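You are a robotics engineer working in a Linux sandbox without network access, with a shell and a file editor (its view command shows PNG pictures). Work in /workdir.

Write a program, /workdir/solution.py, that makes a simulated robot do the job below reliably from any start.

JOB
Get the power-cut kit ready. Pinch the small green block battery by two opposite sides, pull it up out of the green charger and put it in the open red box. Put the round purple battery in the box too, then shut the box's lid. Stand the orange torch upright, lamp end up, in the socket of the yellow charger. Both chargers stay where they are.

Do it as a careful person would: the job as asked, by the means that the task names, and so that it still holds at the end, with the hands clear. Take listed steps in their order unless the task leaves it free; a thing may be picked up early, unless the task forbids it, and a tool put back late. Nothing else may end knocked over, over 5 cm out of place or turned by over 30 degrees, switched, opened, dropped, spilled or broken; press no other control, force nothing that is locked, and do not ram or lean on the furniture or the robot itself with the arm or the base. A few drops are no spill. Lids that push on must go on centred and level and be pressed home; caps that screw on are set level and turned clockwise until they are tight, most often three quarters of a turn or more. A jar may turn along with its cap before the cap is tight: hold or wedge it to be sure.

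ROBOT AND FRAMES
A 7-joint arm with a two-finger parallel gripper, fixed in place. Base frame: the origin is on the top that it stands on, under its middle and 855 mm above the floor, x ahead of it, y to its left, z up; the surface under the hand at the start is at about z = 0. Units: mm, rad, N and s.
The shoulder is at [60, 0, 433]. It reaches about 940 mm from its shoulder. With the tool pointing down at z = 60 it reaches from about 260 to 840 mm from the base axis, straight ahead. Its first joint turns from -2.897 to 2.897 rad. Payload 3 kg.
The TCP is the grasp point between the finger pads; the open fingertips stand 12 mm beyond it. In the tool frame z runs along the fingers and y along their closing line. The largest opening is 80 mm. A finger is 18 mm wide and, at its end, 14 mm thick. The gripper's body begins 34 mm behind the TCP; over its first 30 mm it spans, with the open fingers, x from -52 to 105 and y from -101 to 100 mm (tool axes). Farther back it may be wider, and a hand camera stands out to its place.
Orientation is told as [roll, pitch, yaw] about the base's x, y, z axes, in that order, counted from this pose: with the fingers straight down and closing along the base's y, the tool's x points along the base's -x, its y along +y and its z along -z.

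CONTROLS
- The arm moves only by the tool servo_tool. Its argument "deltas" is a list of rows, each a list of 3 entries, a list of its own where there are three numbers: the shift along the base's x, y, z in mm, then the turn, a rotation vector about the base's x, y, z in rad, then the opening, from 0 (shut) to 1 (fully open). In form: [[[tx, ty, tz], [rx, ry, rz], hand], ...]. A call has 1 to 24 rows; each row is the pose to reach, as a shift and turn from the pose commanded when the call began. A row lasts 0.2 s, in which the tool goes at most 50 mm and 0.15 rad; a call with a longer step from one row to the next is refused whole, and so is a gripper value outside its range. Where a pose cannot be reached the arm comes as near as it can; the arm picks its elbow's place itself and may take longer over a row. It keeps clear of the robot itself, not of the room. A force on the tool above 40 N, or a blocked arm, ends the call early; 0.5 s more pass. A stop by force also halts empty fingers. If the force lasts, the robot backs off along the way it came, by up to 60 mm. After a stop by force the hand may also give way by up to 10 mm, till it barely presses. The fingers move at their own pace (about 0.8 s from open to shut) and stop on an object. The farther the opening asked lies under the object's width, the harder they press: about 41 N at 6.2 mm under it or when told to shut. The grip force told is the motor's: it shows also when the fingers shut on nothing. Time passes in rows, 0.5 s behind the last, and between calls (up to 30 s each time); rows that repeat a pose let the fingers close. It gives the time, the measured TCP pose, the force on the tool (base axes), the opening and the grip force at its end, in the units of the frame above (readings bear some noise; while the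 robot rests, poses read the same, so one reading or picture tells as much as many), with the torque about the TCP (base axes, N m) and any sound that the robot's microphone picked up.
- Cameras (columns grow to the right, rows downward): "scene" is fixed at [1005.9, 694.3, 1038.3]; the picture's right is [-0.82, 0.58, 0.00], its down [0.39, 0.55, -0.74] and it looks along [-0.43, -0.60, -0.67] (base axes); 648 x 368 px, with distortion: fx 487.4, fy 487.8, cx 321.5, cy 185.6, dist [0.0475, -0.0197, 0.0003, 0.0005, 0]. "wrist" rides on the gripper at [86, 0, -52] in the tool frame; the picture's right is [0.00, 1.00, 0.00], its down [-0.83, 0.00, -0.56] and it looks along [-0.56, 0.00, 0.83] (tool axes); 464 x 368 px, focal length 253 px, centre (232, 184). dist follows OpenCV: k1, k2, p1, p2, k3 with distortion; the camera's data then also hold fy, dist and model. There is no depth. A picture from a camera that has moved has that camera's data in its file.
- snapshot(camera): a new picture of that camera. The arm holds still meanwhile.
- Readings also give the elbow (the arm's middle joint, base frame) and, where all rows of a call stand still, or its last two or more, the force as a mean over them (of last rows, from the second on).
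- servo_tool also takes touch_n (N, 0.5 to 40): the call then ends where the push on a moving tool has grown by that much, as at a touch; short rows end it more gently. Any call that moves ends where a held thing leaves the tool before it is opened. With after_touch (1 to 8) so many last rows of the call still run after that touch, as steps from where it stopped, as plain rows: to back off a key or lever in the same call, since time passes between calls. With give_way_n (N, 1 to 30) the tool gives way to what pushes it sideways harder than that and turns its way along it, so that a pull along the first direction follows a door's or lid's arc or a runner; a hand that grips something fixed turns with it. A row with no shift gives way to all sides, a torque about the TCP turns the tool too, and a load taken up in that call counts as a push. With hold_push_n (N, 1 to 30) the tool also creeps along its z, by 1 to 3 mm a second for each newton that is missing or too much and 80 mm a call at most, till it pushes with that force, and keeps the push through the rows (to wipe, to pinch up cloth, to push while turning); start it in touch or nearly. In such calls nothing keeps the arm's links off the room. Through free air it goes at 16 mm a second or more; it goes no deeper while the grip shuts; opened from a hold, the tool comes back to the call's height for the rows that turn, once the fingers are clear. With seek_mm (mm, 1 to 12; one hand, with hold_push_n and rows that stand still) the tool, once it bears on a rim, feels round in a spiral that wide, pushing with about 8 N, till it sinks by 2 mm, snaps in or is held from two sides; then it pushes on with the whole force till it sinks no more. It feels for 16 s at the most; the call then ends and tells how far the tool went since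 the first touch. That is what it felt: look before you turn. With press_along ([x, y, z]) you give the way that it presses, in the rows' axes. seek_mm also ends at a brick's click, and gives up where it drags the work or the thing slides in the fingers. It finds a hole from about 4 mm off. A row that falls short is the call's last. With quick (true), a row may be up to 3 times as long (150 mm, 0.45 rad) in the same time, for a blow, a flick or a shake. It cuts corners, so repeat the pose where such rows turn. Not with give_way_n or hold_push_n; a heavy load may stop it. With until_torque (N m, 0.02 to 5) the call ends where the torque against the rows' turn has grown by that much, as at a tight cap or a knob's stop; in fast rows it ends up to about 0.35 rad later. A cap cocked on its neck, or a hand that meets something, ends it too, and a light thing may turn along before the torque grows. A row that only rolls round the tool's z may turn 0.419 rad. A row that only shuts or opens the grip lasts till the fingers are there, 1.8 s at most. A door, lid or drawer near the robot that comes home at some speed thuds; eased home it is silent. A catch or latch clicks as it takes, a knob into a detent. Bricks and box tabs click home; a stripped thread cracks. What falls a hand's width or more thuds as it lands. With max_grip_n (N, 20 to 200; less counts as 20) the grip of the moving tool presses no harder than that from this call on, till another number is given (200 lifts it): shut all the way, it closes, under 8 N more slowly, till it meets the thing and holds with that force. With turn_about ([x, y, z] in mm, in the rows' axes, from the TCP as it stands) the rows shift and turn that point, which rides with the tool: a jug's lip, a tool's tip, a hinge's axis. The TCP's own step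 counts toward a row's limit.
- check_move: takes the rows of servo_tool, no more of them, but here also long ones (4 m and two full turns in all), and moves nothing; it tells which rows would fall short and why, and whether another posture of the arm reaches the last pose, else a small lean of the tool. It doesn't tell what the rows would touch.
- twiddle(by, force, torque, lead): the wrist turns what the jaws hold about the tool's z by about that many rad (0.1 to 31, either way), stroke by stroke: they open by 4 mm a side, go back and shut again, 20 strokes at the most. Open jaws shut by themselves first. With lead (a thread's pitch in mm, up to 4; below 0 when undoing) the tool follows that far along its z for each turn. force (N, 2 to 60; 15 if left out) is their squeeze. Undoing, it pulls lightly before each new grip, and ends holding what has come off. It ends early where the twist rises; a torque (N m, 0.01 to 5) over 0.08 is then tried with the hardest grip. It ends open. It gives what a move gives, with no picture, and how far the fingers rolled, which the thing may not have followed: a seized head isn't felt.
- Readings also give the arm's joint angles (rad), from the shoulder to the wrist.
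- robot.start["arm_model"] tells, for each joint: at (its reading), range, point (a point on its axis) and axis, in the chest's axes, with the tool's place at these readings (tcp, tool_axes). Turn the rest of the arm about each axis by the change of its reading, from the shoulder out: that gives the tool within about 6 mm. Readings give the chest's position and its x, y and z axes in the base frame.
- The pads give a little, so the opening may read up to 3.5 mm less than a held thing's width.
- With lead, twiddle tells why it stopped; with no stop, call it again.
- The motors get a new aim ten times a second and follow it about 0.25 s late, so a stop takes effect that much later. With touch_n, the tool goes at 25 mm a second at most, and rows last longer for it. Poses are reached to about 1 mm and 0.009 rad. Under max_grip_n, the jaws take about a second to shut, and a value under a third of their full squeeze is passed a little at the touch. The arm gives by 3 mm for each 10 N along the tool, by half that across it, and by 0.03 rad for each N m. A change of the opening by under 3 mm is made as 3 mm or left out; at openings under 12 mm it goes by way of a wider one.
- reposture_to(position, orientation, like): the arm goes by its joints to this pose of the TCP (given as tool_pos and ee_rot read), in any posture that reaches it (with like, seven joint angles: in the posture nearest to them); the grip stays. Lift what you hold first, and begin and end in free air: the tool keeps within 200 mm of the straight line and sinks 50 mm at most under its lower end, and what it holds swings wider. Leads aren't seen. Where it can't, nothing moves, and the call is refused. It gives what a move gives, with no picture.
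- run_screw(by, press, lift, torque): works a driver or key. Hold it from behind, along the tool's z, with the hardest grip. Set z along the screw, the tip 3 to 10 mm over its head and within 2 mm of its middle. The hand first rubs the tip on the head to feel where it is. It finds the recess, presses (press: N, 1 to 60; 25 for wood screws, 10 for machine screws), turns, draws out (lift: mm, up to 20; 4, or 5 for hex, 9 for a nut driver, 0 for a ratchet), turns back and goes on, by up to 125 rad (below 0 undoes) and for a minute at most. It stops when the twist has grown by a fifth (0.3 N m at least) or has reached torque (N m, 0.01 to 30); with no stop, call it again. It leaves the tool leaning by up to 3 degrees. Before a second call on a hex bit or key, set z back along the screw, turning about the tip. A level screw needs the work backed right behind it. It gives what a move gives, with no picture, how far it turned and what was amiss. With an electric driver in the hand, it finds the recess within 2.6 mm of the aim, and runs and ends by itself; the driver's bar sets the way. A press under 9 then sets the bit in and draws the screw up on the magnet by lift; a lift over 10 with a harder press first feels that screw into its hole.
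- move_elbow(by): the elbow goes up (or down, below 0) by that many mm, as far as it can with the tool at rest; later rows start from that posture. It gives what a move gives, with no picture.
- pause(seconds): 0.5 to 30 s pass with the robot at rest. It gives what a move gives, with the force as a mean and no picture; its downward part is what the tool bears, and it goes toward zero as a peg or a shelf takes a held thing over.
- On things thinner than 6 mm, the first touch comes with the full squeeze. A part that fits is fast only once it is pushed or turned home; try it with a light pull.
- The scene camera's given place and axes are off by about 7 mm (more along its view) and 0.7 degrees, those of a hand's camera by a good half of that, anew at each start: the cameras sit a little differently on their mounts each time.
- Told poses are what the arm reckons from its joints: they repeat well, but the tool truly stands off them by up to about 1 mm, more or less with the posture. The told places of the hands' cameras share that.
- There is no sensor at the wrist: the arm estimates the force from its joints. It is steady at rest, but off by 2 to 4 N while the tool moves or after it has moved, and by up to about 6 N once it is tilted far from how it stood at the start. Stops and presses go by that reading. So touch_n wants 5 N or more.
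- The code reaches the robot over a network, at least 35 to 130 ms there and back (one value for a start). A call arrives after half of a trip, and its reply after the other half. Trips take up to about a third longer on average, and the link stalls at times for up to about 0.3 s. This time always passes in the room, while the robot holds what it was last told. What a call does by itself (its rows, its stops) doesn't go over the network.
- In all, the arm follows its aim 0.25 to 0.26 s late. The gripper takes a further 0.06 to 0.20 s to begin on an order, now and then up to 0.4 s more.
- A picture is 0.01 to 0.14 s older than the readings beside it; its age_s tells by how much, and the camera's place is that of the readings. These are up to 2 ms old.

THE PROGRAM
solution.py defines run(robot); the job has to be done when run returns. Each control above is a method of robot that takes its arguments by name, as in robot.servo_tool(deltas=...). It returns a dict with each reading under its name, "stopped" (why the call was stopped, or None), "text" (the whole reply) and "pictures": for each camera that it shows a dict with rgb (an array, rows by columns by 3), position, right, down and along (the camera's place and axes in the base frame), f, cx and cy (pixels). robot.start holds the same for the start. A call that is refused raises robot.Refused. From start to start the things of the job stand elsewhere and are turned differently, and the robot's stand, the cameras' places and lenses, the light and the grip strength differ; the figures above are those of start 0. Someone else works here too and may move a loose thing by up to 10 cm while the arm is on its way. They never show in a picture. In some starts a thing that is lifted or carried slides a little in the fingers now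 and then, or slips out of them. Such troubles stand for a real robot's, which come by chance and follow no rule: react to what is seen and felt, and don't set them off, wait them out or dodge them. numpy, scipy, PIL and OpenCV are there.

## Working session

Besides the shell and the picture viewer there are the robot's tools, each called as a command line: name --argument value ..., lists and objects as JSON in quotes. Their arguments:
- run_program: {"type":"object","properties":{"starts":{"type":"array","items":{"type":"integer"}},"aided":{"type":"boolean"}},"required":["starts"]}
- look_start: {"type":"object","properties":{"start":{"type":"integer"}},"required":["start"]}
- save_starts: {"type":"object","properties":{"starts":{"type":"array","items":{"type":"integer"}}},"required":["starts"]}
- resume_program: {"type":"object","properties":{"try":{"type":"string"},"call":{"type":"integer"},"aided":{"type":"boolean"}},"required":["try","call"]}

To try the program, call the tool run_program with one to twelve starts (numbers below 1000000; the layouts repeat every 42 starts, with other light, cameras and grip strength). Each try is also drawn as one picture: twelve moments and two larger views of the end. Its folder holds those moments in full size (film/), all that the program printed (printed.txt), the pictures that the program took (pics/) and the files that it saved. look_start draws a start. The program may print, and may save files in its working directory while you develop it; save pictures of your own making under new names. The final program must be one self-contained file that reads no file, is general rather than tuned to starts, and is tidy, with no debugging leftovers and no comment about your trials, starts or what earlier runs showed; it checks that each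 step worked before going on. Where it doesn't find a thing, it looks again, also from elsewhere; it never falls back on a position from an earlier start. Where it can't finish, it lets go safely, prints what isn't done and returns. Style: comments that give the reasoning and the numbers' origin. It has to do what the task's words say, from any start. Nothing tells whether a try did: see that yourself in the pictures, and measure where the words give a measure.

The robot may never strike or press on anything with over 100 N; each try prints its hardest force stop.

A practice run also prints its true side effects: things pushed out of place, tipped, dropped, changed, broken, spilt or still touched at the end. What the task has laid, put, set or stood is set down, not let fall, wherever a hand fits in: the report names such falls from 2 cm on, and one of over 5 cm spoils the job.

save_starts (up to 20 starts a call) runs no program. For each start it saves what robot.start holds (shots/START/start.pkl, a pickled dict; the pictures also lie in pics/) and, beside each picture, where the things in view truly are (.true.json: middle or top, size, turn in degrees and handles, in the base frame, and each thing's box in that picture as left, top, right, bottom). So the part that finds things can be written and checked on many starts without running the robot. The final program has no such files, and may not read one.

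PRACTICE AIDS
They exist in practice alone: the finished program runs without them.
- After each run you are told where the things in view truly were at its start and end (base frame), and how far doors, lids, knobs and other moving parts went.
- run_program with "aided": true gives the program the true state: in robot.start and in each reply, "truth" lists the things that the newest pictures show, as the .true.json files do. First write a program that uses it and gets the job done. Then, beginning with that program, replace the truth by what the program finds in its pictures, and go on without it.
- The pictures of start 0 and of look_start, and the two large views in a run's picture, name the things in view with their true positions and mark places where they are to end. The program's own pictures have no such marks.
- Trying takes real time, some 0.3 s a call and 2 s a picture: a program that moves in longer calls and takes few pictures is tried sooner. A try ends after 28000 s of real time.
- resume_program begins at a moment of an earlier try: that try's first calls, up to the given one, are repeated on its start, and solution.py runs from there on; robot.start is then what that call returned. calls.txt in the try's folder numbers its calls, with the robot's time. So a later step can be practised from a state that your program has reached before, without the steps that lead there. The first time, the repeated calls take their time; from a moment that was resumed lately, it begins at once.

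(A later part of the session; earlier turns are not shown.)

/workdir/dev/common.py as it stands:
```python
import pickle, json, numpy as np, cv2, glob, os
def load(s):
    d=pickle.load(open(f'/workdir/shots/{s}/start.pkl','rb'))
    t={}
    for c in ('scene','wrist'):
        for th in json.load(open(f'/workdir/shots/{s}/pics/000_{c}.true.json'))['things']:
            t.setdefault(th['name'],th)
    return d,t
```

View /workdir/dev/m_scene0.png

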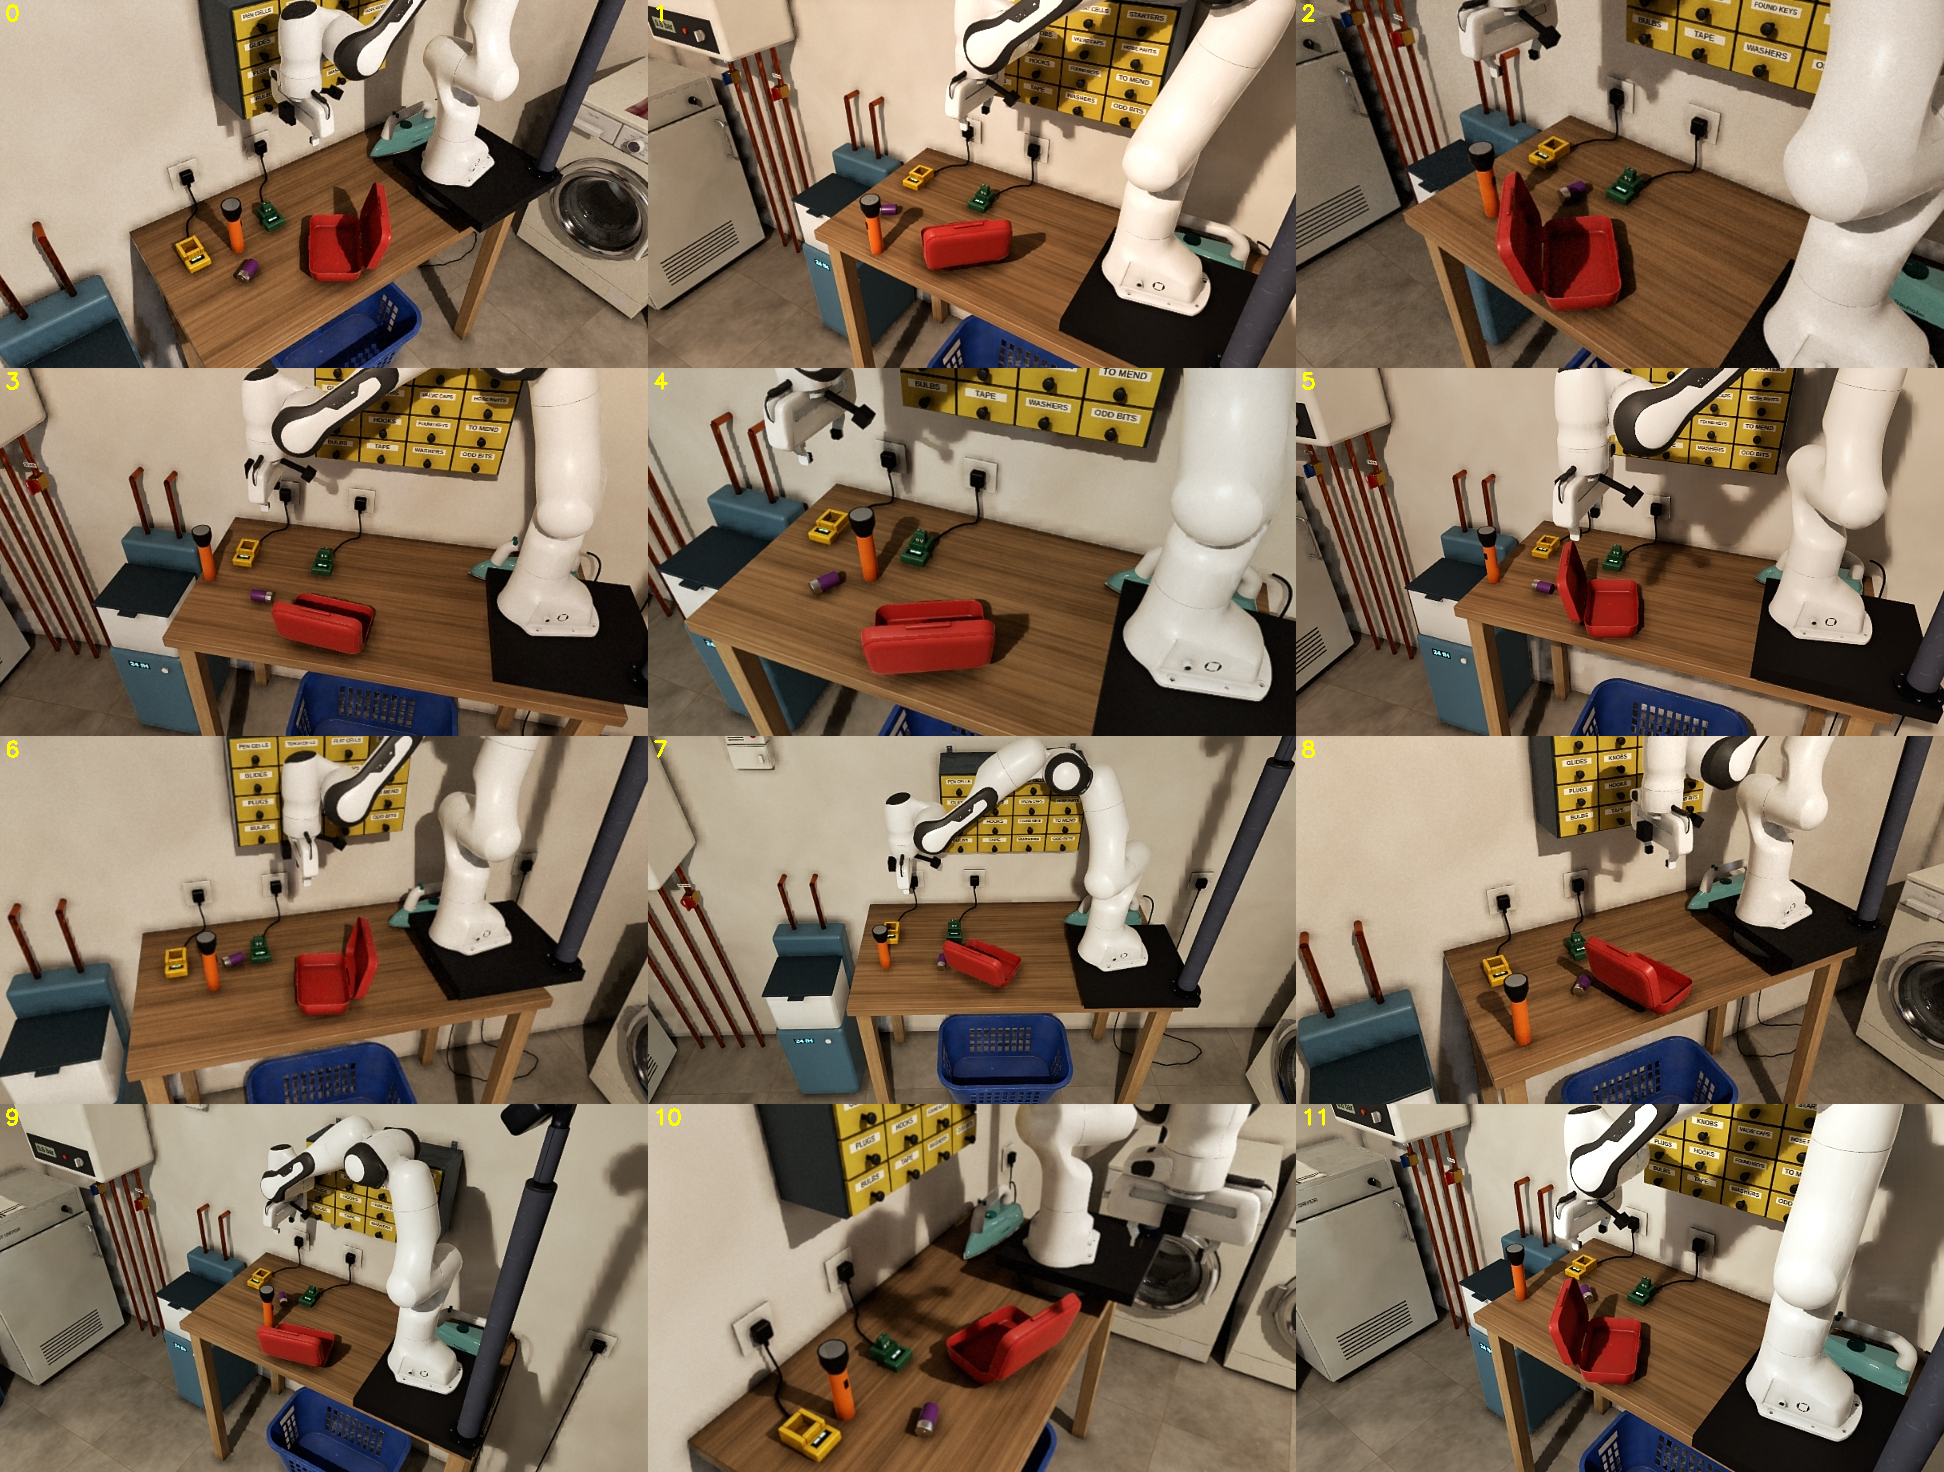

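View /workdir/dev/m_wrist0.png

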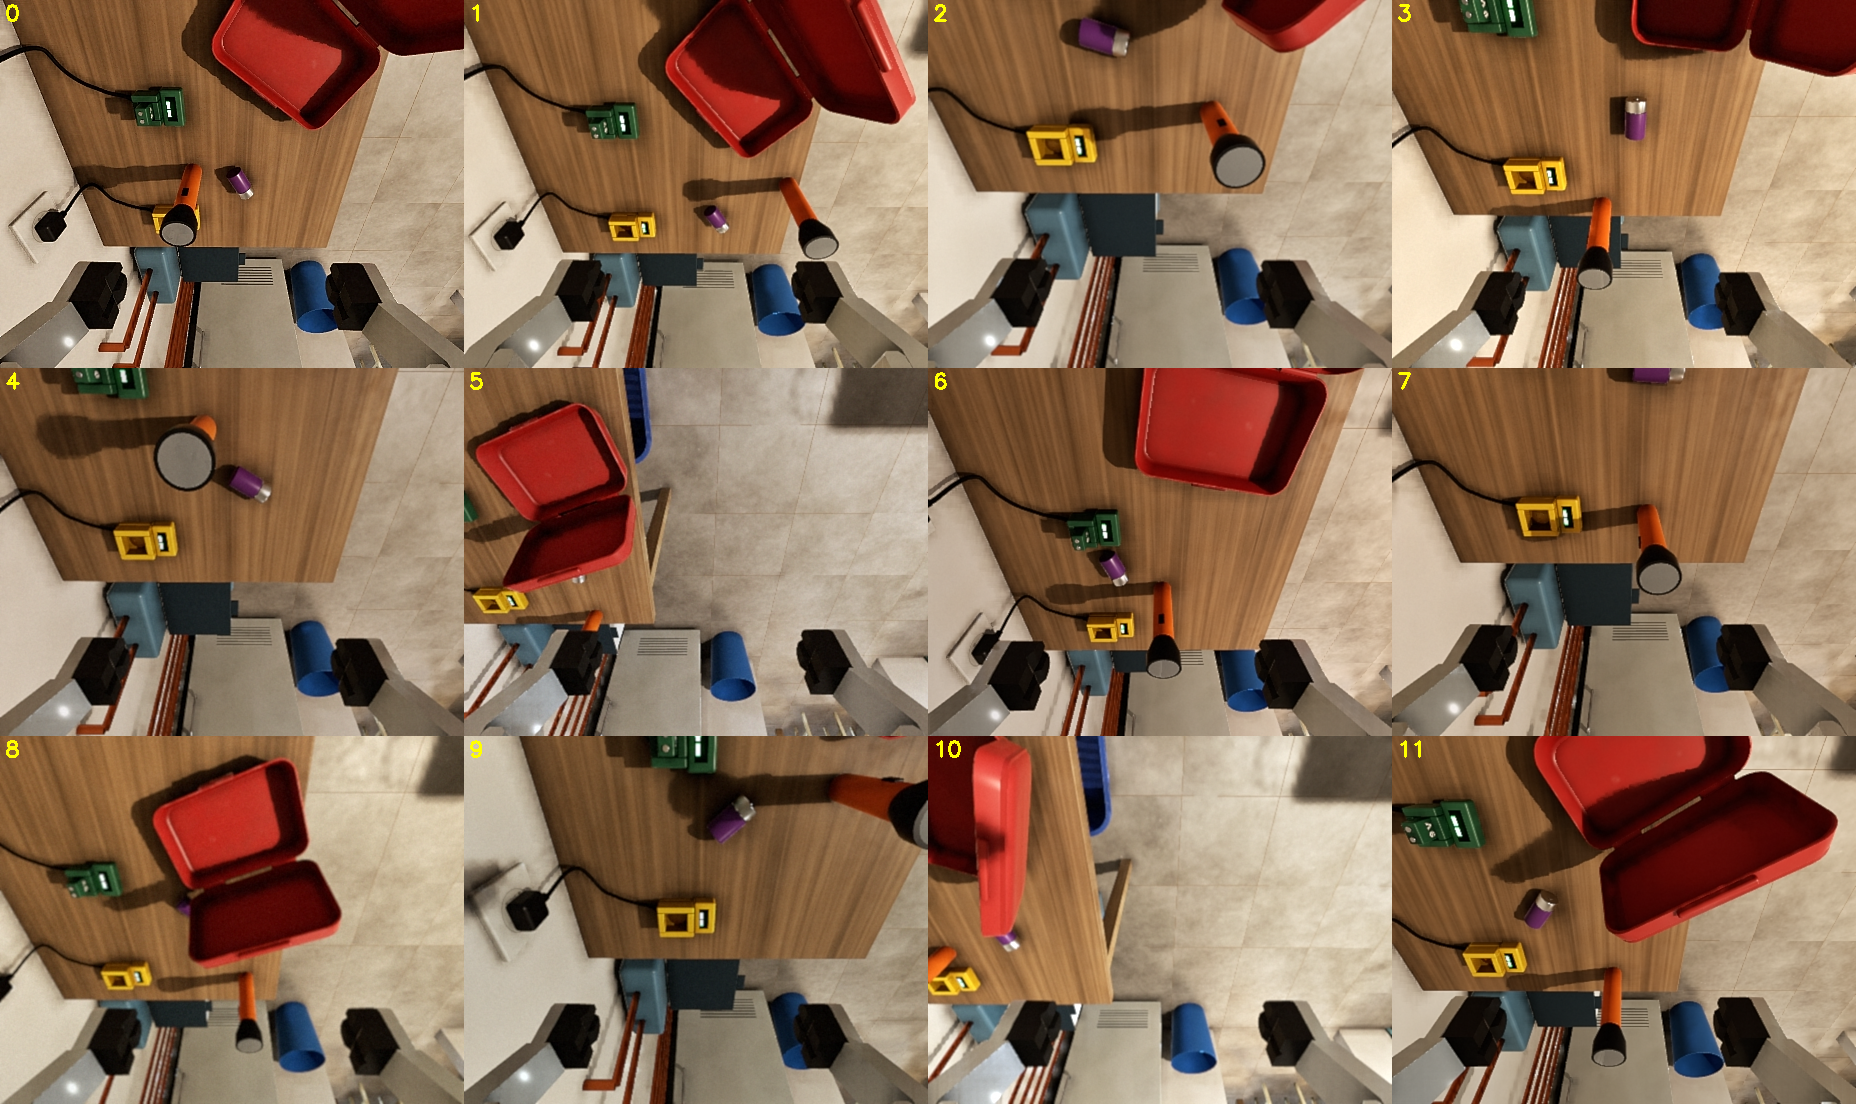

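```bash
cd /workdir/dev; python3 -c "
from common import *
d,t=load(35)
print(d['text'])
print(d['arm_model'])
for n,th in t.items(): print(th)
a=d['pictures']['scene']['rgb'];b=d['pictures']['wrist']['rgb']
cv2.imwrite('v.png',cv2.resize(cv2.cvtColor(np.hstack([a,b]),cv2.COLOR_RGB2BGR),None,fx=1.5,fy=1.5))
d,t=load(7)
for n,th in t.items(): 
    if 'drawer' in n or 'cord' in n: print(th)
for s in range(46):
    d,t=load(s); print(s,d['joint angles'], d['pictures']['scene']['position'])
"
```

```text
clock: 0.0
tool_pos: [154.1, 504.5, 340.3]
ee_rot: [0.002, -0.002, 0.002]
wrist_force: [0.0, 0.0, 0.0]
torque: [0.0, 0.0, 0.0]
gripper_width: 80.0
grip_force: 0.1
joint angles: [1.293, 0.014, 0.093, 2.304, -0.003, 0.822, 1.386]
elbow: [76.1, 86.1, 747.9]
chest position: [-0.1, -0.1, 432.9]
chest axes: [[1.0, 0.0, 0.0], [0.0, 1.0, 0.0], [0.0, 0.0, 1.0]]
{'at': [1.29399, 0.01484, 0.09268, 2.30314, -0.00297, 0.82257, 1.38649], 'range': [[-2.86234, 2.86234], [-1.72788, 1.72788], [-2.86234, 2.86234], [0.10472, 3.03687], [-2.86234, 2.86234], [-0.57596, 3.12414], [-3.64774, 2.07694]], 'point': [[60.0, 0.0, 0.0], [60.0, 0.0, 0.0], [61.3, 4.5, 316.0], [76.4, 85.6, 314.8], [137.9, 417.7, 114.4], [137.9, 417.7, 114.4], [153.9, 504.4, 7.5]], 'axis': [[0.0, 0.0, 1.0], [-0.962, 0.2732, 0.0], [0.004, 0.0142, 0.9999], [-0.9831, 0.183, 0.0014], [0.1333, 0.7214, -0.6795], [-0.9835, 0.1811, -0.0007], [0.0009, 0.001, -1.0]], 'slides': [False, False, False, False, False, False, False], 'tcp': [154.0, 504.5, -92.5], 'tool_axes': [[-1.0, -0.0022, -0.0009], [-0.0022, 1.0, 0.001], [0.0009, 0.001, -1.0]]}
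{'name': 'charged spare battery', 'centre': [220.0, 550.0, 38.0], 'size': [26.0, 17.0, 49.0], 'yaw': -90.0, 'tilt': 0, 'foot_top_z': [13.0, 62.0], 'box': [241, 219, 256, 237]}
{'name': 'lunch box', 'centre': [50.0, 404.0, 22.0], 'size': [210.0, 138.0, 43.0], 'yaw': 176.0, 'tilt': 0, 'foot_top_z': [0.0, 43.0], 'box': [301, 206, 402, 306]}
{'name': 'torch battery', 'centre': [141.0, 687.0, 16.0], 'size': [32.0, 59.0, 32.0], 'yaw': -102.0, 'tilt': 0, 'foot_top_z': [0.0, 32.0], 'box': [199, 278, 223, 312]}
{'name': 'second lunch box lid', 'centre': [42.0, 292.0, 110.0], 'handles': [[41.0, 291.0, 181.0]], 'moves': 'turns', 'axis': [1.0, -0.07, 0.0], 'pivot': [45.0, 333.0, 45.0], 'now': 105.0, 'shut_open': [0.0, 105.0], 'box': [353, 158, 438, 266]}
{'name': 'orange torch', 'centre': [7.0, 615.0, 86.0], 'size': [52.0, 52.0, 172.0], 'yaw': -112.0, 'tilt': 0, 'foot_top_z': [0.0, 172.0], 'box': [257, 274, 288, 338]}
{'name': 'torch charger cradle', 'top': [220.0, 790.0, 13.0], 'size': [37.0, 37.0], 'yaw': -90.0}
{'name': 'spares cabinet bulbs drawer', 'centre': [293.0, 520.0, 375.0], 'handles': [[210.0, 520.0, 373.0]], 'moves': 'slides', 'axis': [-1.0, 0.0, 0.0], 'now': 0.0, 'shut_open': [0.0, 120.0], 'box': [207, 82, 241, 110]}
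{'name': 'spares cabinet plugs drawer', 'centre': [293.0, 520.0, 443.0], 'handles': [[210.0, 520.0, 441.0]], 'moves': 'slides', 'axis': [-1.0, 0.0, 0.0], 'now': 0.0, 'shut_open': [0.0, 120.0], 'box': [198, 44, 239, 94]}
{'name': 'spares cabinet glides drawer', 'centre': [293.0, 520.0, 511.0], 'handles': [[210.0, 520.0, 509.0]], 'moves': 'slides', 'axis': [-1.0, 0.0, 0.0], 'now': 0.0, 'shut_open': [0.0, 120.0], 'box': [189, 1, 235, 57]}
{'name': 'spares cabinet found keys drawer', 'centre': [293.0, 294.0, 443.0], 'handles': [[210.0, 294.0, 441.0]], 'moves': 'slides', 'axis': [-1.0, 0.0, 0.0], 'now': 0.0, 'shut_open': [0.0, 120.0], 'box': [362, 0, 374, 5]}
{'name': 'spares cabinet pen cells drawer', 'centre': [293.0, 520.0, 579.0], 'handles': [[210.0, 520.0, 577.0]], 'moves': 'slides', 'axis': [-1.0, 0.0, 0.0], 'now': 0.0, 'shut_open': [0.0, 120.0], 'box': [186, -1, 230, 14]}
{'name': 'battery charger plug', 'centre': [388.0, 470.0, 125.0], 'size': [36.0, 40.0, 43.0], 'yaw': -90.0, 'tilt': 90, 'foot_top_z': [105.0, 145.0], 'box': [235, 149, 244, 156]}
{'name': 'battery charger', 'centre': [203.0, 550.0, 17.0], 'size': [60.0, 75.0, 34.0], 'yaw': -90.0, 'tilt': 0, 'foot_top_z': [0.0, 34.0], 'box': [235, 220, 275, 262]}
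{'name': 'spares cabinet odd bits drawer', 'centre': [293.0, 181.0, 375.0], 'handles': [[210.0, 181.0, 373.0]], 'moves': 'slides', 'axis': [-1.0, 0.0, 0.0], 'now': 0.0, 'shut_open': [0.0, 120.0], 'box': [400, 23, 416, 47]}
{'name': 'battery charger cord', 'centre': [332.0, 498.0, 22.0], 'corners': [[241.0, 550.0, 8.0], [241.0, 550.0, 8.0], [374.0, 465.0, 23.0], [377.0, 472.0, 81.0]], 'top_z': 95.0, 'box': [239, 155, 251, 221]}
{'name': 'torch charger plug', 'centre': [388.0, 710.0, 125.0], 'size': [36.0, 40.0, 43.0], 'yaw': -90.0, 'tilt': 90, 'foot_top_z': [105.0, 145.0], 'box': [126, 179, 150, 203]}
{'name': 'spares cabinet bulbs drawer', 'centre': [520.0, -293.0, 375.0], 'handles': [[520.0, -210.0, 373.0]], 'moves': 'slides', 'axis': [0.0, 1.0, 0.0], 'now': 0.0, 'shut_open': [0.0, 120.0], 'box': [297, 99, 329, 117]}
{'name': 'spares cabinet plugs drawer', 'centre': [520.0, -293.0, 443.0], 'handles': [[520.0, -210.0, 441.0]], 'moves': 'slides', 'axis': [0.0, 1.0, 0.0], 'now': 0.0, 'shut_open': [0.0, 120.0], 'box': [311, 85, 329, 99]}
{'name': 'spares cabinet glides drawer', 'centre': [520.0, -293.0, 511.0], 'handles': [[520.0, -210.0, 509.0]], 'moves': 'slides', 'axis': [0.0, 1.0, 0.0], 'now': 0.0, 'shut_open': [0.0, 120.0], 'box': [294, 60, 319, 77]}
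{'name': 'spares cabinet tape drawer', 'centre': [407.0, -293.0, 375.0], 'handles': [[407.0, -210.0, 373.0]], 'moves': 'slides', 'axis': [0.0, 1.0, 0.0], 'now': 0.0, 'shut_open': [0.0, 120.0], 'box': [330, 98, 363, 116]}
{'name': 'spares cabinet pen cells drawer', 'centre': [520.0, -293.0, 579.0], 'handles': [[520.0, -210.0, 577.0]], 'moves': 'slides', 'axis': [0.0, 1.0, 0.0], 'now': 0.0, 'shut_open': [0.0, 120.0], 'box': [293, 39, 328, 60]}
{'name': 'spares cabinet hooks drawer', 'centre': [407.0, -293.0, 443.0], 'handles': [[407.0, -210.0, 441.0]], 'moves': 'slides', 'axis': [0.0, 1.0, 0.0], 'now': 0.0, 'shut_open': [0.0, 120.0], 'box': [330, 79, 364, 99]}
{'name': 'spares cabinet knobs drawer', 'centre': [407.0, -293.0, 511.0], 'handles': [[407.0, -210.0, 509.0]], 'moves': 'slides', 'axis': [0.0, 1.0, 0.0], 'now': -0.0, 'shut_open': [0.0, 120.0], 'box': [336, 59, 365, 80]}
0 [0.086, -0.223, -0.278, 2.468, -0.077, 0.892, -0.136] [1005.9  694.3 1038.3]
1 [-0.023, -0.295, -0.007, 2.548, -0.002, 0.888, -0.026] [-56.6 873.5 894.3]
2 [-0.38, 0.367, 0.33, 1.836, -0.141, 0.96, 0.012] [ 30.3 517.  708.4]
3 [-0.286, 0.365, 0.309, 1.838, -0.133, 0.958, 0.082] [371.3 913.1 957.6]
4 [-0.284, 0.363, 0.3, 1.838, -0.129, 0.958, 0.07] [187.9 621.7 759. ]
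5 [0.492, -0.096, 0.059, 2.255, 0.007, 0.981, 0.548] [ 173.5 1004.9  826.2]
6 [0.079, -0.216, -0.208, 2.597, -0.065, 0.757, -0.077] [ 679.8 1000.7  925.8]
7 [-0.75, 0.438, 0.684, 1.827, -0.325, 0.99, 0.068] [ 491.9 1169.9 1254.2]
8 [0.063, -0.428, 0.044, 2.665, 0.023, 0.906, 0.089] [1007.6  901.8  808.8]
9 [-0.239, 0.321, -0.079, 1.941, 0.031, 0.881, -0.335] [-234.1 1053.9 1194.4]
10 [0.665, -0.307, 0.04, 2.578, 0.017, 0.871, 0.693] [1097.4  320.2  759.8]
11 [0.154, -0.017, -0.098, 2.412, -0.002, 0.747, 0.058] [-111.1  774.6  867.1]
12 [0.056, -0.284, 0.04, 2.51, 0.014, 0.916, 0.086] [ 453.1  867.3 1063. ]
13 [0.072, -0.229, -0.215, 2.592, -0.07, 0.775, -0.089] [446.7 653.4 635.9]
14 [0.147, -0.251, 0.037, 2.52, 0.014, 0.871, 0.175] [1208.4  236.9  648.3]
15 [-0.026, -0.944, -0.323, 2.833, -0.276, 1.241, -0.131] [659.3 697.  631.7]
16 [0.654, 0.038, 0.007, 2.323, 0.0, 0.78, 0.661] [737.  721.4 797.1]
17 [0.312, -0.365, 0.03, 2.637, 0.014, 0.869, 0.33] [ 875.8  681.3 1111.9]
18 [0.307, -0.454, -0.04, 2.641, -0.023, 0.955, 0.283] [537.2 617.2 820.7]
19 [0.171, -0.243, 0.035, 2.548, 0.012, 0.836, 0.199] [1040.2 -175.6  900.8]
20 [0.342, -0.447, 0.042, 2.587, 0.021, 1.004, 0.368] [839.3 584.5 757.2]
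21 [0.707, -0.033, 0.026, 2.307, 0.0, 0.867, 0.731] [1140.7  254.5  841. ]
22 [0.576, -0.227, 0.056, 2.342, 0.016, 1.028, 0.623] [1164.6  423.2  671.3]
23 [0.199, -0.138, 0.047, 2.56, 0.01, 0.719, 0.239] [694.9 922.  965.4]
24 [0.117, -0.286, 0.051, 2.646, 0.021, 0.78, 0.152] [504.1 942.5 972.6]
25 [0.677, 0.037, 0.009, 2.318, 0.0, 0.787, 0.684] [ 960.7 -270.1  935.7]
26 [-0.284, 0.365, 0.314, 1.838, -0.134, 0.958, 0.087] [ 68.8 575.5 667.9]
27 [0.379, -0.093, 0.04, 2.339, 0.005, 0.895, 0.417] [700.8 741.7 631.5]
28 [0.52, -0.141, 0.056, 2.37, 0.01, 0.913, 0.569] [1117.2   98.9  910.9]
29 [0.648, -0.152, 0.051, 2.416, 0.01, 0.878, 0.693] [1061.9  531.6  729. ]
30 [0.497, -0.12, 0.07, 2.349, 0.01, 0.911, 0.56] [1514.4  386.6  823.5]
31 [-0.415, 0.368, 0.34, 1.838, -0.147, 0.96, -0.012] [1050.2  861.1  856.6]
32 [-0.005, -0.279, -0.016, 2.588, -0.005, 0.836, -0.017] [ 136.9  897.1 1024.9]
33 [-0.745, 0.436, 0.684, 1.829, -0.326, 0.99, 0.075] [ 106.3  666.9 1157.9]
34 [0.091, -0.393, 0.031, 2.608, 0.016, 0.925, 0.112] [796.7 598.5 655.5]
35 [1.293, 0.014, 0.093, 2.304, -0.003, 0.822, 1.386] [-357.2  789.3  916.7]
36 [0.183, -0.211, 0.04, 2.595, 0.012, 0.757, 0.213] [1256.    60.3  636.9]
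37 [0.497, -0.243, 0.03, 2.548, 0.009, 0.836, 0.52] [1416.2 -261.  1006.9]
38 [0.072, -0.173, -0.202, 2.45, -0.045, 0.86, -0.098] [1653.4  390.6 1243.4]
39 [0.487, -0.281, 0.035, 2.52, 0.012, 0.902, 0.513] [892.3 325.7 943.3]
40 [0.752, -0.002, 0.016, 2.295, 0.0, 0.848, 0.766] [1594.2  113.5  852.1]
41 [0.028, -0.353, 0.04, 2.485, 0.016, 1.007, 0.058] [ 228.5 1195.8 1290.7]
42 [-0.754, 0.438, 0.684, 1.829, -0.326, 0.99, 0.066] [988.1 515.9 648.3]
43 [-0.188, 0.358, 0.227, 1.84, -0.098, 0.958, 0.08] [ 87.8 466.8 848.9]
44 [-0.38, 0.367, 0.33, 1.838, -0.143, 0.96, 0.012] [507.1 949.2 940.4]
45 [-0.284, 0.365, 0.311, 1.838, -0.133, 0.96, 0.082] [607.3 635.4 782.4]
```

View /workdir/dev/v.png

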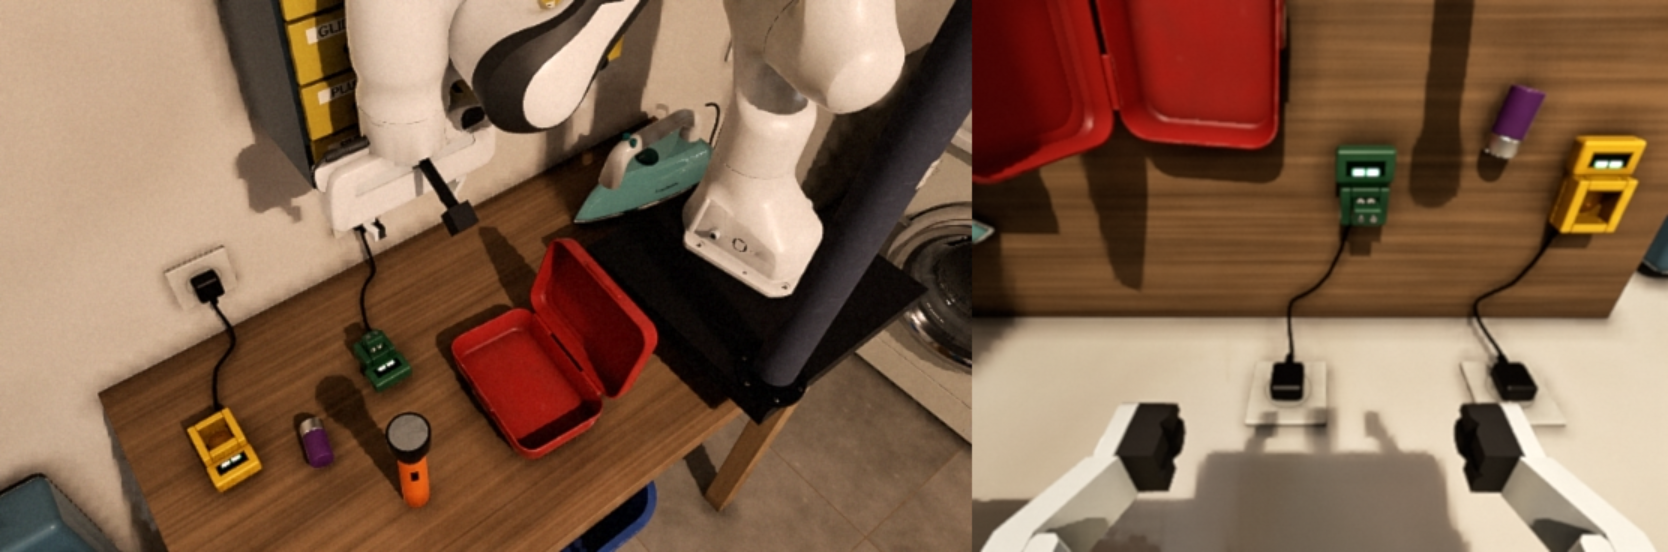

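```bash
cd /workdir; cat > dev/lib0.py <<'E'
import numpy as np, pickle
from scipy.spatial.transform import Rotation as Rot
R0=np.diag([-1.,1,-1])
def rv(v): return Rot.from_rotvec(v).as_matrix()
def Rz(a): return rv([0,0,a])
def Ry(a): return rv([0,a,0])
def Rx(a): return rv([a,0,0])
class A:
    def __init__(s,robot):
        s.r=robot; s.last=robot.start; s.hand=1.0; s.log=[]
    def pose(s):
        return np.array(s.last['tool_pos']), Rot.from_euler('xyz',s.last['ee_rot']).as_matrix()@R0
    def go(s,p=None,R=None,hand=None,step=40,rstep=0.12,hold=1,**kw):
        p0,Ra=s.pose()
        p=p0 if p is None else np.array(p,float); R=Ra if R is None else R
        if hand is not None: s.hand=hand
        d=p-p0; w=Rot.from_matrix(R@Ra.T).as_rotvec()
        n=int(max(1,np.ceil(np.linalg.norm(d)/step),np.ceil(np.linalg.norm(w)/rstep)))
        k=0
        while k<n:
            m=min(22,n-k)
            rows=[[(d*(i+1)/n).tolist(),(w*(i+1)/n).tolist(),s.hand] for i in range(m)]
            k+=m
            if k==n: rows+= [rows[-1]]*hold
            s.last=s.r.servo_tool(deltas=rows,**kw)
            if s.last['stopped']: break
        pp,RR=s.pose()
        print('go',np.round(p),'err',np.round(pp-p,1),np.round(Rot.from_matrix(RR@R.T).as_rotvec(),3),'q',s.last['joint angles'],'F',s.last['wrist_force'],'w',s.last['gripper_width'],s.last['grip_force'],s.last['stopped'],list(s.last.get('pictures',{})), [k for k in s.last if k not in s.r.start])
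        s.log.append({k:v for k,v in s.last.items()})
        return s.last
    def snap(s,c='wrist'):
        r=s.r.snapshot(camera=c); s.log.append(r); return r
    def look(s,target,dist,yaw,tilt):
        # tilt: pitch of tool about its y, 0.594 makes camera look straight down
        R=Rz(yaw)@Ry(tilt)@R0
        along=R@np.array([-0.5616,0,0.8274])
        p=np.array(target)-dist*along-R@np.array([86,0,-52])
        s.go(p,R); return s.snap()
    def save(s): pickle.dump(s.log,open('log.pkl','wb'))
E
cat dev/lib0.py > solution.py; cat >> solution.py <<'E'
def run(robot):
    a=A(robot)
    T={t['name']:t for t in robot.start['truth']}
    print(robot.start.keys())
    a.go([600,50,330])
    print(a.last['text'])
    # yellow charger
    a.look([790,-160,30],260,0,0.0)
    a.look([790,-160,30],170,0,0.2)
    a.look([790,-160,30],170,1.57,0.45)
    a.go([680,-60,250])
    a.look([550,-160,40],170,1.57,0.55)
    a.snap('scene')
    a.go([600,-20,260])
    a.look([769,32,16],170,0.5,0.2)
    a.go([600,0,300],R0)
    a.look([684,172,110],260,0.8,-0.2)
    a.snap('scene')
    a.go([560,50,330],R0)
    a.look([480,64,40],360,0.733+1.57,0.3)
    a.look([470,74,60],360,0.733+1.57,-0.0)
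    a.snap('scene')
    a.go([450,100,330],Rz(0.733)@R0)
    a.look([470,74,60],360,0.733,0.1)
    a.go([350,400,480],Rz(0.0)@R0)
    a.snap('scene')
    a.go([350,400,480],Rz(1.57)@R0)
    a.snap('scene')
    a.go([350,400,480],Rz(2.3)@R0)
    a.snap('scene')
    print(a.last['text'])
    print(robot.check_move(deltas=[[[700,0,0],[0,0,0],1]]))
    a.save()
E
```

```text
(no output)
```

run_program --starts '[1]' --aided true

```text
start 1: the program ran to its end; ended at 45 s after 34 calls; force stops 0; side effects: none; picture: runs/004_start1/film.png
truly, at the start (base frame, mm): charged spare battery middle [550.0, -170.0, 38.0], turned -180.0 degrees; lunch box middle [490.0, 54.0, 22.0], turned 42.0 degrees; torch battery middle [769.0, 32.0, 16.0], turned -58.0 degrees; second lunch box lid middle [414.0, 136.0, 110.0], turned to 105.0 degrees (shut 0.0, open 105.0); orange torch middle [684.0, 172.0, 86.0], turned 149.0 degrees; torch charger cradle top [790.0, -170.0, 13.0], turned -180.0 degrees; spares cabinet bulbs drawer middle [520.0, -243.0, 375.0], slid to 0.0 (shut 0.0, open 120.0); spares cabinet plugs drawer middle [520.0, -243.0, 443.0], slid to 0.0 (shut 0.0, open 120.0); spares cabinet tape drawer middle [407.0, -243.0, 375.0], slid to 0.0 (shut 0.0, open 120.0); spares cabinet hooks drawer middle [407.0, -243.0, 443.0], slid to 0.0 (shut 0.0, open 120.0); spares cabinet knobs drawer middle [407.0, -243.0, 511.0], slid to -0.0 (shut 0.0, open 120.0); spares cabinet washers drawer middle [294.0, -243.0, 375.0], slid to 0.0 (shut 0.0, open 120.0); spares cabinet found keys drawer middle [294.0, -243.0, 443.0], slid to 0.0 (shut 0.0, open 120.0); spares cabinet pen cells drawer middle [520.0, -243.0, 579.0], slid to 0.0 (shut 0.0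, open 120.0); spares cabinet torch cells drawer middle [407.0, -243.0, 579.0], slid to 0.0 (shut 0.0, open 120.0); spares cabinet valve caps drawer middle [294.0, -243.0, 511.0], slid to 0.0 (shut 0.0, open 120.0)
truly, at the end (base frame, mm): charged spare battery middle [550.0, -170.0, 38.0], turned -180.0 degrees; lunch box middle [490.0, 54.0, 22.0], turned 42.0 degrees; torch battery middle [769.0, 32.0, 16.0], turned -58.0 degrees; second lunch box lid middle [414.0, 136.0, 110.0], turned to 105.0 degrees (shut 0.0, open 105.0); orange torch middle [684.0, 172.0, 86.0], turned 149.0 degrees; torch charger cradle top [790.0, -170.0, 13.0], turned -180.0 degrees
truly, parts that move: second lunch box lid turns from 0 (shut) to 105 (open) degrees: 105 at the start, 105 to 105 on the way, 105 at the end; spares cabinet bulbs drawer slides from 0 (shut) to 120 (open) mm: 0 at the start, 0 to 0 on the way, 0 at the end; spares cabinet plugs drawer slides from 0 (shut) to 120 (open) mm: 0 at the start, 0 to 0 on the way, 0 at the end; spares cabinet tape drawer slides from 0 (shut) to 120 (open) mm: 0 at the start, 0 to 0 on the way, 0 at the end; spares cabinet hooks drawer slides from 0 (shut) to 120 (open) mm: 0 at the start, 0 to 0 on the way, 0 at the end; spares cabinet knobs drawer slides from 0 (shut) to 120 (open) mm: -0 at the start, -0 to -0 on the way, -0 at the end; spares cabinet washers drawer slides from 0 (shut) to 120 (open) mm: 0 at the start, 0 to 0 on the way, 0 at the end; spares cabinet found keys drawer slides from 0 (shut) to 120 (open) mm: 0 at the start, 0 to 0 on the way, 0 at the end
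stops so far']
go [350. 400. 480.] err [0.2 0.4 0.4] [-0.003 -0.005 -0.002] q [0.218, -0.251, 0.674, 2.155, 0.162, 1.187, 0.817] F [-0.5, -1.3, -0.8] w 80.1 0.0 None [] ["joints allow a turn about the tool's z of", 'hardest press of base, trunk or arm so far', 'stops so far']
go [350. 400. 480.] err [ 0.3  0.1 -0.6] [-0.005  0.     0.001] q [0.405, -0.22, 0.503, 2.157, 0.11, 1.183, -0.714] F [0.7, -0.1, 0.3] w 80.1 0.0 None [] ["joints allow a turn about the tool's z of", 'hardest press of base, trunk or arm so far', 'stops so far']
go [350. 400. 480.] err [-0.5  0.  -0.1] [-0.001  0.001 -0.002] q [0.482, -0.215, 0.431, 2.159, 0.098, 1.182, -1.431] F [0.8, 1.0, 0.4] w 80.1 0.1 None [] ["joints allow a turn about the tool's z of", 'hardest press of base, trunk or arm so far', 'stops so far']
clock: 44.6
tool_pos: [349.5, 400.0, 479.9]
ee_rot: [0.002, 0.0, 2.298]
wrist_force: [0.8, 1.0, 0.4]
torque: [-0.14, 0.02, 0.02]
gripper_width: 80.1
grip_force: 0.1
joint angles: [0.482, -0.215, 0.431, 2.159, 0.098, 1.182, -1.431]
elbow: [49.0, 33.0, 758.1]
joints allow a turn about the tool's z of: [3.84, -2.269]
chest position: [-0.0, -0.2, 432.7]
chest axes: [[1.0, 0.0, 0.0], [0.0, 1.0, 0.0], [0.0, 0.0, 1.0]]
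hardest press of base, trunk or arm so far: 33 N
stops so far: 2
{'stopped': None, 'text': 'would fall short: row 1 (row 1: the arm is stretched; short by 341.0 mm and 0.0 rad; no clear posture reaches the last pose from here)', 'would fall short': 'row 1 (row 1: the arm is stretched; short by 341.0 mm and 0.0 rad; no clear posture reaches the last pose from here)', 'truth': [{'name': 'charged spare battery', 'centre': [550.0, -170.0, 38.0], 'size': [26.0, 17.0, 49.0], 'yaw': -180.0, 'tilt': 0, 'foot_top_z': [13.0, 62.0]}, {'name': 'lunch box', 'centre': [490.0, 54.0, 22.0], 'size': [210.0, 138.0, 43.0], 'yaw': 42.0, 'tilt': 0, 'foot_top_z': [0.0, 43.0]}, {'name': 'torch battery', 'centre': [769.0, 32.0, 16.0], 'size': [32.0, 59.0, 32.0], 'yaw': -58.0, 'tilt': 0, 'foot_top_z': [0.0, 32.0]}, {'name': 'second lunch box lid', 'centre': [414.0, 136.0, 110.0], 'handles': [[413.0, 138.0, 181.0]], 'moves': 'turns', 'axis': [-0.74, -0.68, 0.0], 'pivot': [442.0, 106.0, 45.0], 'now': 105.0, 'shut_open': [0.0, 105.0]}, {'name': 'orange torch', 'centre': [684.0, 172.0, 86.0], 'size': [52.0, 52.0, 172.0], 'yaw': 149.0, 'tilt': 0, 'foot_top_z': [0.0, 172.0]}, {'name': 'torch charger cradle', 'top': [790.0, -170.0, 13.0], 'size': [37.0, 37.0], 'yaw': -180.0}], 'pictures': {}}
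```

```bash
cd /workdir/runs/004_start1; ls . pics; cut -c1-210 printed.txt | head -60; cat calls.txt | cut -c1-150 | head -20
```

```text
.:
calls.txt
film
film.png
log.pkl
pics
printed.txt
solution.py

pics:
000_scene.json
000_scene.png
000_wrist.json
000_wrist.png
003_wrist.json
003_wrist.png
006_wrist.json
006_wrist.png
008_wrist.json
008_wrist.png
012_wrist.json
012_wrist.png
013_scene.json
013_scene.png
016_wrist.json
016_wrist.png
020_wrist.json
020_wrist.png
021_scene.json
021_scene.png
025_wrist.json
025_wrist.png
027_wrist.json
027_wrist.png
028_scene.json
028_scene.png
031_wrist.json
031_wrist.png
034_scene.json
034_scene.png
036_scene.json
036_scene.png
038_scene.json
038_scene.png
dict_keys(['stopped', 'text', 'clock', 'tool_pos', 'ee_rot', 'wrist_force', 'torque', 'gripper_width', 'grip_force', 'joint angles', 'elbow', 'chest position', 'chest axes', 'truth', 'pictures', 'arm_model'])
go [600.  50. 330.] err [0.2 0.5 0. ] [0. 0. 0.] q [0.033, 0.112, 0.061, 2.208, -0.009, 0.822, 0.099] F [-0.6, 1.5, 0.5] w 80.1 0.1 None [] ["joints allow a turn about the tool's z of"]
clock: 1.7
tool_pos: [600.2, 50.5, 330.0]
ee_rot: [0.0, 0.0, 0.0]
wrist_force: [-0.6, 1.5, 0.5]
torque: [-0.17, -0.13, 0.04]
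gripper_width: 80.1
grip_force: 0.1
joint angles: [0.033, 0.112, 0.061, 2.208, -0.009, 0.822, 0.099]
elbow: [177.2, 9.0, 738.1]
joints allow a turn about the tool's z of: [1.92, -3.665]
chest position: [-0.0, -0.2, 432.7]
chest axes: [[1.0, 0.0, 0.0], [0.0, 1.0, 0.0], [0.0, 0.0, 1.0]]
go [ 730. -160.  193.] err [-3.6  5.6  5.1] [ 0.    -0.002  0.001] q [-0.202, 0.703, -0.03, 1.66, 0.028, 0.778, -0.246] F [0.8, 0.7, 0.3] w 80.1 0.0 stopped in row 9: the arm was blocked (forearm on something o
go [ 798. -160.  119.] err [-69.4   6.1  78.7] [-0.001 -0.202  0.005] q [-0.201, 0.71, -0.03, 1.649, 0.026, 0.78, -0.246] F [-0.2, 0.9, 0.9] w 80.1 0.0 stopped in row 2: the arm was blocked (forearm on somethin
go [ 790. -130.  114.] err [-0.4 -0.5  1.4] [-0.005  0.    -0.001] q [-0.079, 1.047, -0.03, 1.288, -0.585, 0.852, -1.26] F [-0.1, -0.1, -0.3] w 80.1 0.0 None [] ["joints allow a turn about the tool's z of", 'th
go [680. -60. 250.] err [-0.1  0.1 -0.1] [-0.    -0.002  0.001] q [0.002, 0.475, -0.007, 1.916, -0.62, 0.852, -1.134] F [2.6, 1.1, -0.2] w 80.1 0.1 None [] ["joints allow a turn about the tool's z of", 'hardest
go [ 550. -122.  121.] err [-0.2 -0.2 -0.4] [ 0.002 -0.003 -0.001] q [0.052, 0.539, -0.218, 2.271, -1.056, 0.501, -0.717] F [0.6, 1.2, 0.0] w 80.1 0.0 None [] ["joints allow a turn about the tool's z of", 'hard
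go [600. -20. 260.] err [0.4 0.2 0.3] [ 0.     0.002 -0.001] q [0.131, 0.284, -0.04, 2.187, -0.728, 0.871, -0.939] F [1.1, 0.6, 0.3] w 80.1 0.0 None [] ["joints allow a turn about the tool's z of", 'hardest pre
go [776.  36. 105.] err [-0.5 -0.3 -0.4] [ 0.002  0.005 -0.005] q [0.056, 1.1, 0.017, 1.157, -0.11, 1.075, -0.368] F [0.4, 0.3, 1.1] w 80.1 0.0 None [] ["joints allow a turn about the tool's z of", 'hardest pre
go [600.   0. 300.] err [ 0.3 -0.4  0.6] [ 0.    -0.003  0.007] q [0.035, 0.154, -0.037, 2.239, 0.009, 0.745, -0.014] F [0.3, 1.7, -0.7] w 80.1 0.0 None [] ["joints allow a turn about the tool's z of", 'hardest
go [620. 107. 258.] err [-0.4  0.2 -0.4] [-0.004 -0.006 -0.005] q [0.002, 0.272, 0.176, 2.269, 0.154, 0.443, -0.761] F [0.3, 0.5, 1.4] w 80.1 0.1 None [] ["joints allow a turn about the tool's z of", 'hardest p
go [560.  50. 330.] err [ 0.  -0.4  0.5] [ 0.004  0.001 -0.   ] q [0.063, 0.005, 0.037, 2.346, 0.005, 0.794, 0.094] F [1.3, 2.6, 0.7] w 80.1 0.0 None [] ["joints allow a turn about the tool's z of", 'hardest pr
go [506.  35. 309.] err [ 0.6  0.8 -0.4] [0.    0.    0.003] q [0.112, -0.148, -0.002, 2.644, -0.503, 0.522, -1.773] F [1.7, 0.4, 0.4] w 80.1 0.1 None [] ["joints allow a turn about the tool's z of", 'hardest p
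go [548. -12. 306.] err [ 0.2 -0.4  0.3] [ 0.002  0.002 -0.003] q [0.113, 0.01, -0.141, 2.414, 0.005, 0.721, -2.332] F [-1.1, 1.1, -1.2] w 80.1 0.0 None [] ["joints allow a turn about the tool's z of", 'hardest
go [450. 100. 330.] err [-0.8 -0.1 -0.7] [0. 0. 0.] q [0.133, -0.286, 0.124, 2.67, 0.051, 0.757, -0.518] F [1.3, 0.9, -0.7] w 80.1 0.0 None [] ["joints allow a turn about the tool's z of", 'hardest press of bas
go [402.  13. 316.] err [ 0.2 -0.2  0.6] [0.    0.007 0.003] q [0.03, -0.407, 0.031, 2.8, -0.065, 0.834, -0.632] F [1.7, 1.4, 0.3] w 80.1 0.0 None [] ["joints allow a turn about the tool's z of", 'hardest press
go [350. 400. 480.] err [0.2 0.4 0.4] [-0.003 -0.005 -0.002] q [0.218, -0.251, 0.674, 2.155, 0.162, 1.187, 0.817] F [-0.5, -1.3, -0.8] w 80.1 0.0 None [] ["joints allow a turn about the tool's z of", 'hardest p
go [350. 400. 480.] err [ 0.3  0.1 -0.6] [-0.005  0.     0.001] q [0.405, -0.22, 0.503, 2.157, 0.11, 1.183, -0.714] F [0.7, -0.1, 0.3] w 80.1 0.0 None [] ["joints allow a turn about the tool's z of", 'hardest p
go [350. 400. 480.] err [-0.5  0.  -0.1] [-0.001  0.001 -0.002] q [0.482, -0.215, 0.431, 2.159, 0.098, 1.182, -1.431] F [0.8, 1.0, 0.4] w 80.1 0.1 None [] ["joints allow a turn about the tool's z of", 'hardest 
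clock: 44.6
tool_pos: [349.5, 400.0, 479.9]
ee_rot: [0.002, 0.0, 2.298]
wrist_force: [0.8, 1.0, 0.4]
torque: [-0.14, 0.02, 0.02]
gripper_width: 80.1
grip_force: 0.1
joint angles: [0.482, -0.215, 0.431, 2.159, 0.098, 1.182, -1.431]
elbow: [49.0, 33.0, 758.1]
joints allow a turn about the tool's z of: [3.84, -2.269]
chest position: [-0.0, -0.2, 432.7]
chest axes: [[1.0, 0.0, 0.0], [0.0, 1.0, 0.0], [0.0, 0.0, 1.0]]
hardest press of base, trunk or arm so far: 33 N
stops so far: 2
{'stopped': None, 'text': 'would fall short: row 1 (row 1: the arm is stretched; short by 341.0 mm and 0.0 rad; no clear posture reaches the last pose from here)', 'would fall short': 'row 1 (row 1: the arm is 
1 1.7 s servo_tool
2 4.1 s servo_tool
3 4.2 s snapshot
4 5.1 s servo_tool
5 5.2 s snapshot
6 8.8 s servo_tool
7 8.8 s snapshot
8 10.6 s servo_tool
9 12.4 s servo_tool
10 12.5 s snapshot
11 12.6 s snapshot
12 14.4 s servo_tool
13 17.2 s servo_tool
14 17.3 s snapshot
15 19.5 s servo_tool
16 21.7 s servo_tool
17 21.8 s snapshot
18 21.9 s snapshot
19 24.1 s servo_tool
20 28.8 s servo_tool
```

```bash
cd /workdir/runs/004_start1; grep -n stopped printed.txt | cut -c150-520 | head -3; python3 -c "
import cv2,numpy as np
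def crop(n,x,y,w,h,s=4):
    im=cv2.imread(f'pics/{n}.png'); return cv2.resize(im[y:y+h,x:x+w],None,fx=s,fy=s,interpolation=cv2.INTER_CUBIC)
ims=[cv2.imread(f'pics/{n:03d}_wrist.png') for n in (3,8,12,16,20,25,27,31)]
cv2.imwrite('/workdir/dev/v.png',np.vstack([np.hstack(ims[:4]),np.hstack(ims[4:])]))
ims=[cv2.imread(f'pics/{n:03d}_scene.png') for n in (13,21,28,34,36,38)]
cv2.imwrite('/workdir/dev/v2.png',np.vstack([np.hstack(ims[:3]),np.hstack(ims[3:])]))
"
```

```text
t position', 'chest axes', 'truth', 'pictures', 'arm_model'])
.0 stopped in row 9: the arm was blocked (forearm on something outside); the commanded pose is now the measured one [] ["joints allow a turn about the tool's z of", 'the forearm leant on something, up to 19 N', 'stops so far', 'stopped in row 9']
1 0.0 stopped in row 2: the arm was blocked (forearm on something outside); the commanded pose is now the measured one [] ["joints allow a turn about the tool's z of", 'the forearm leant on something, up to 30 N', 'stops so far', 'stopped in row 2']
```

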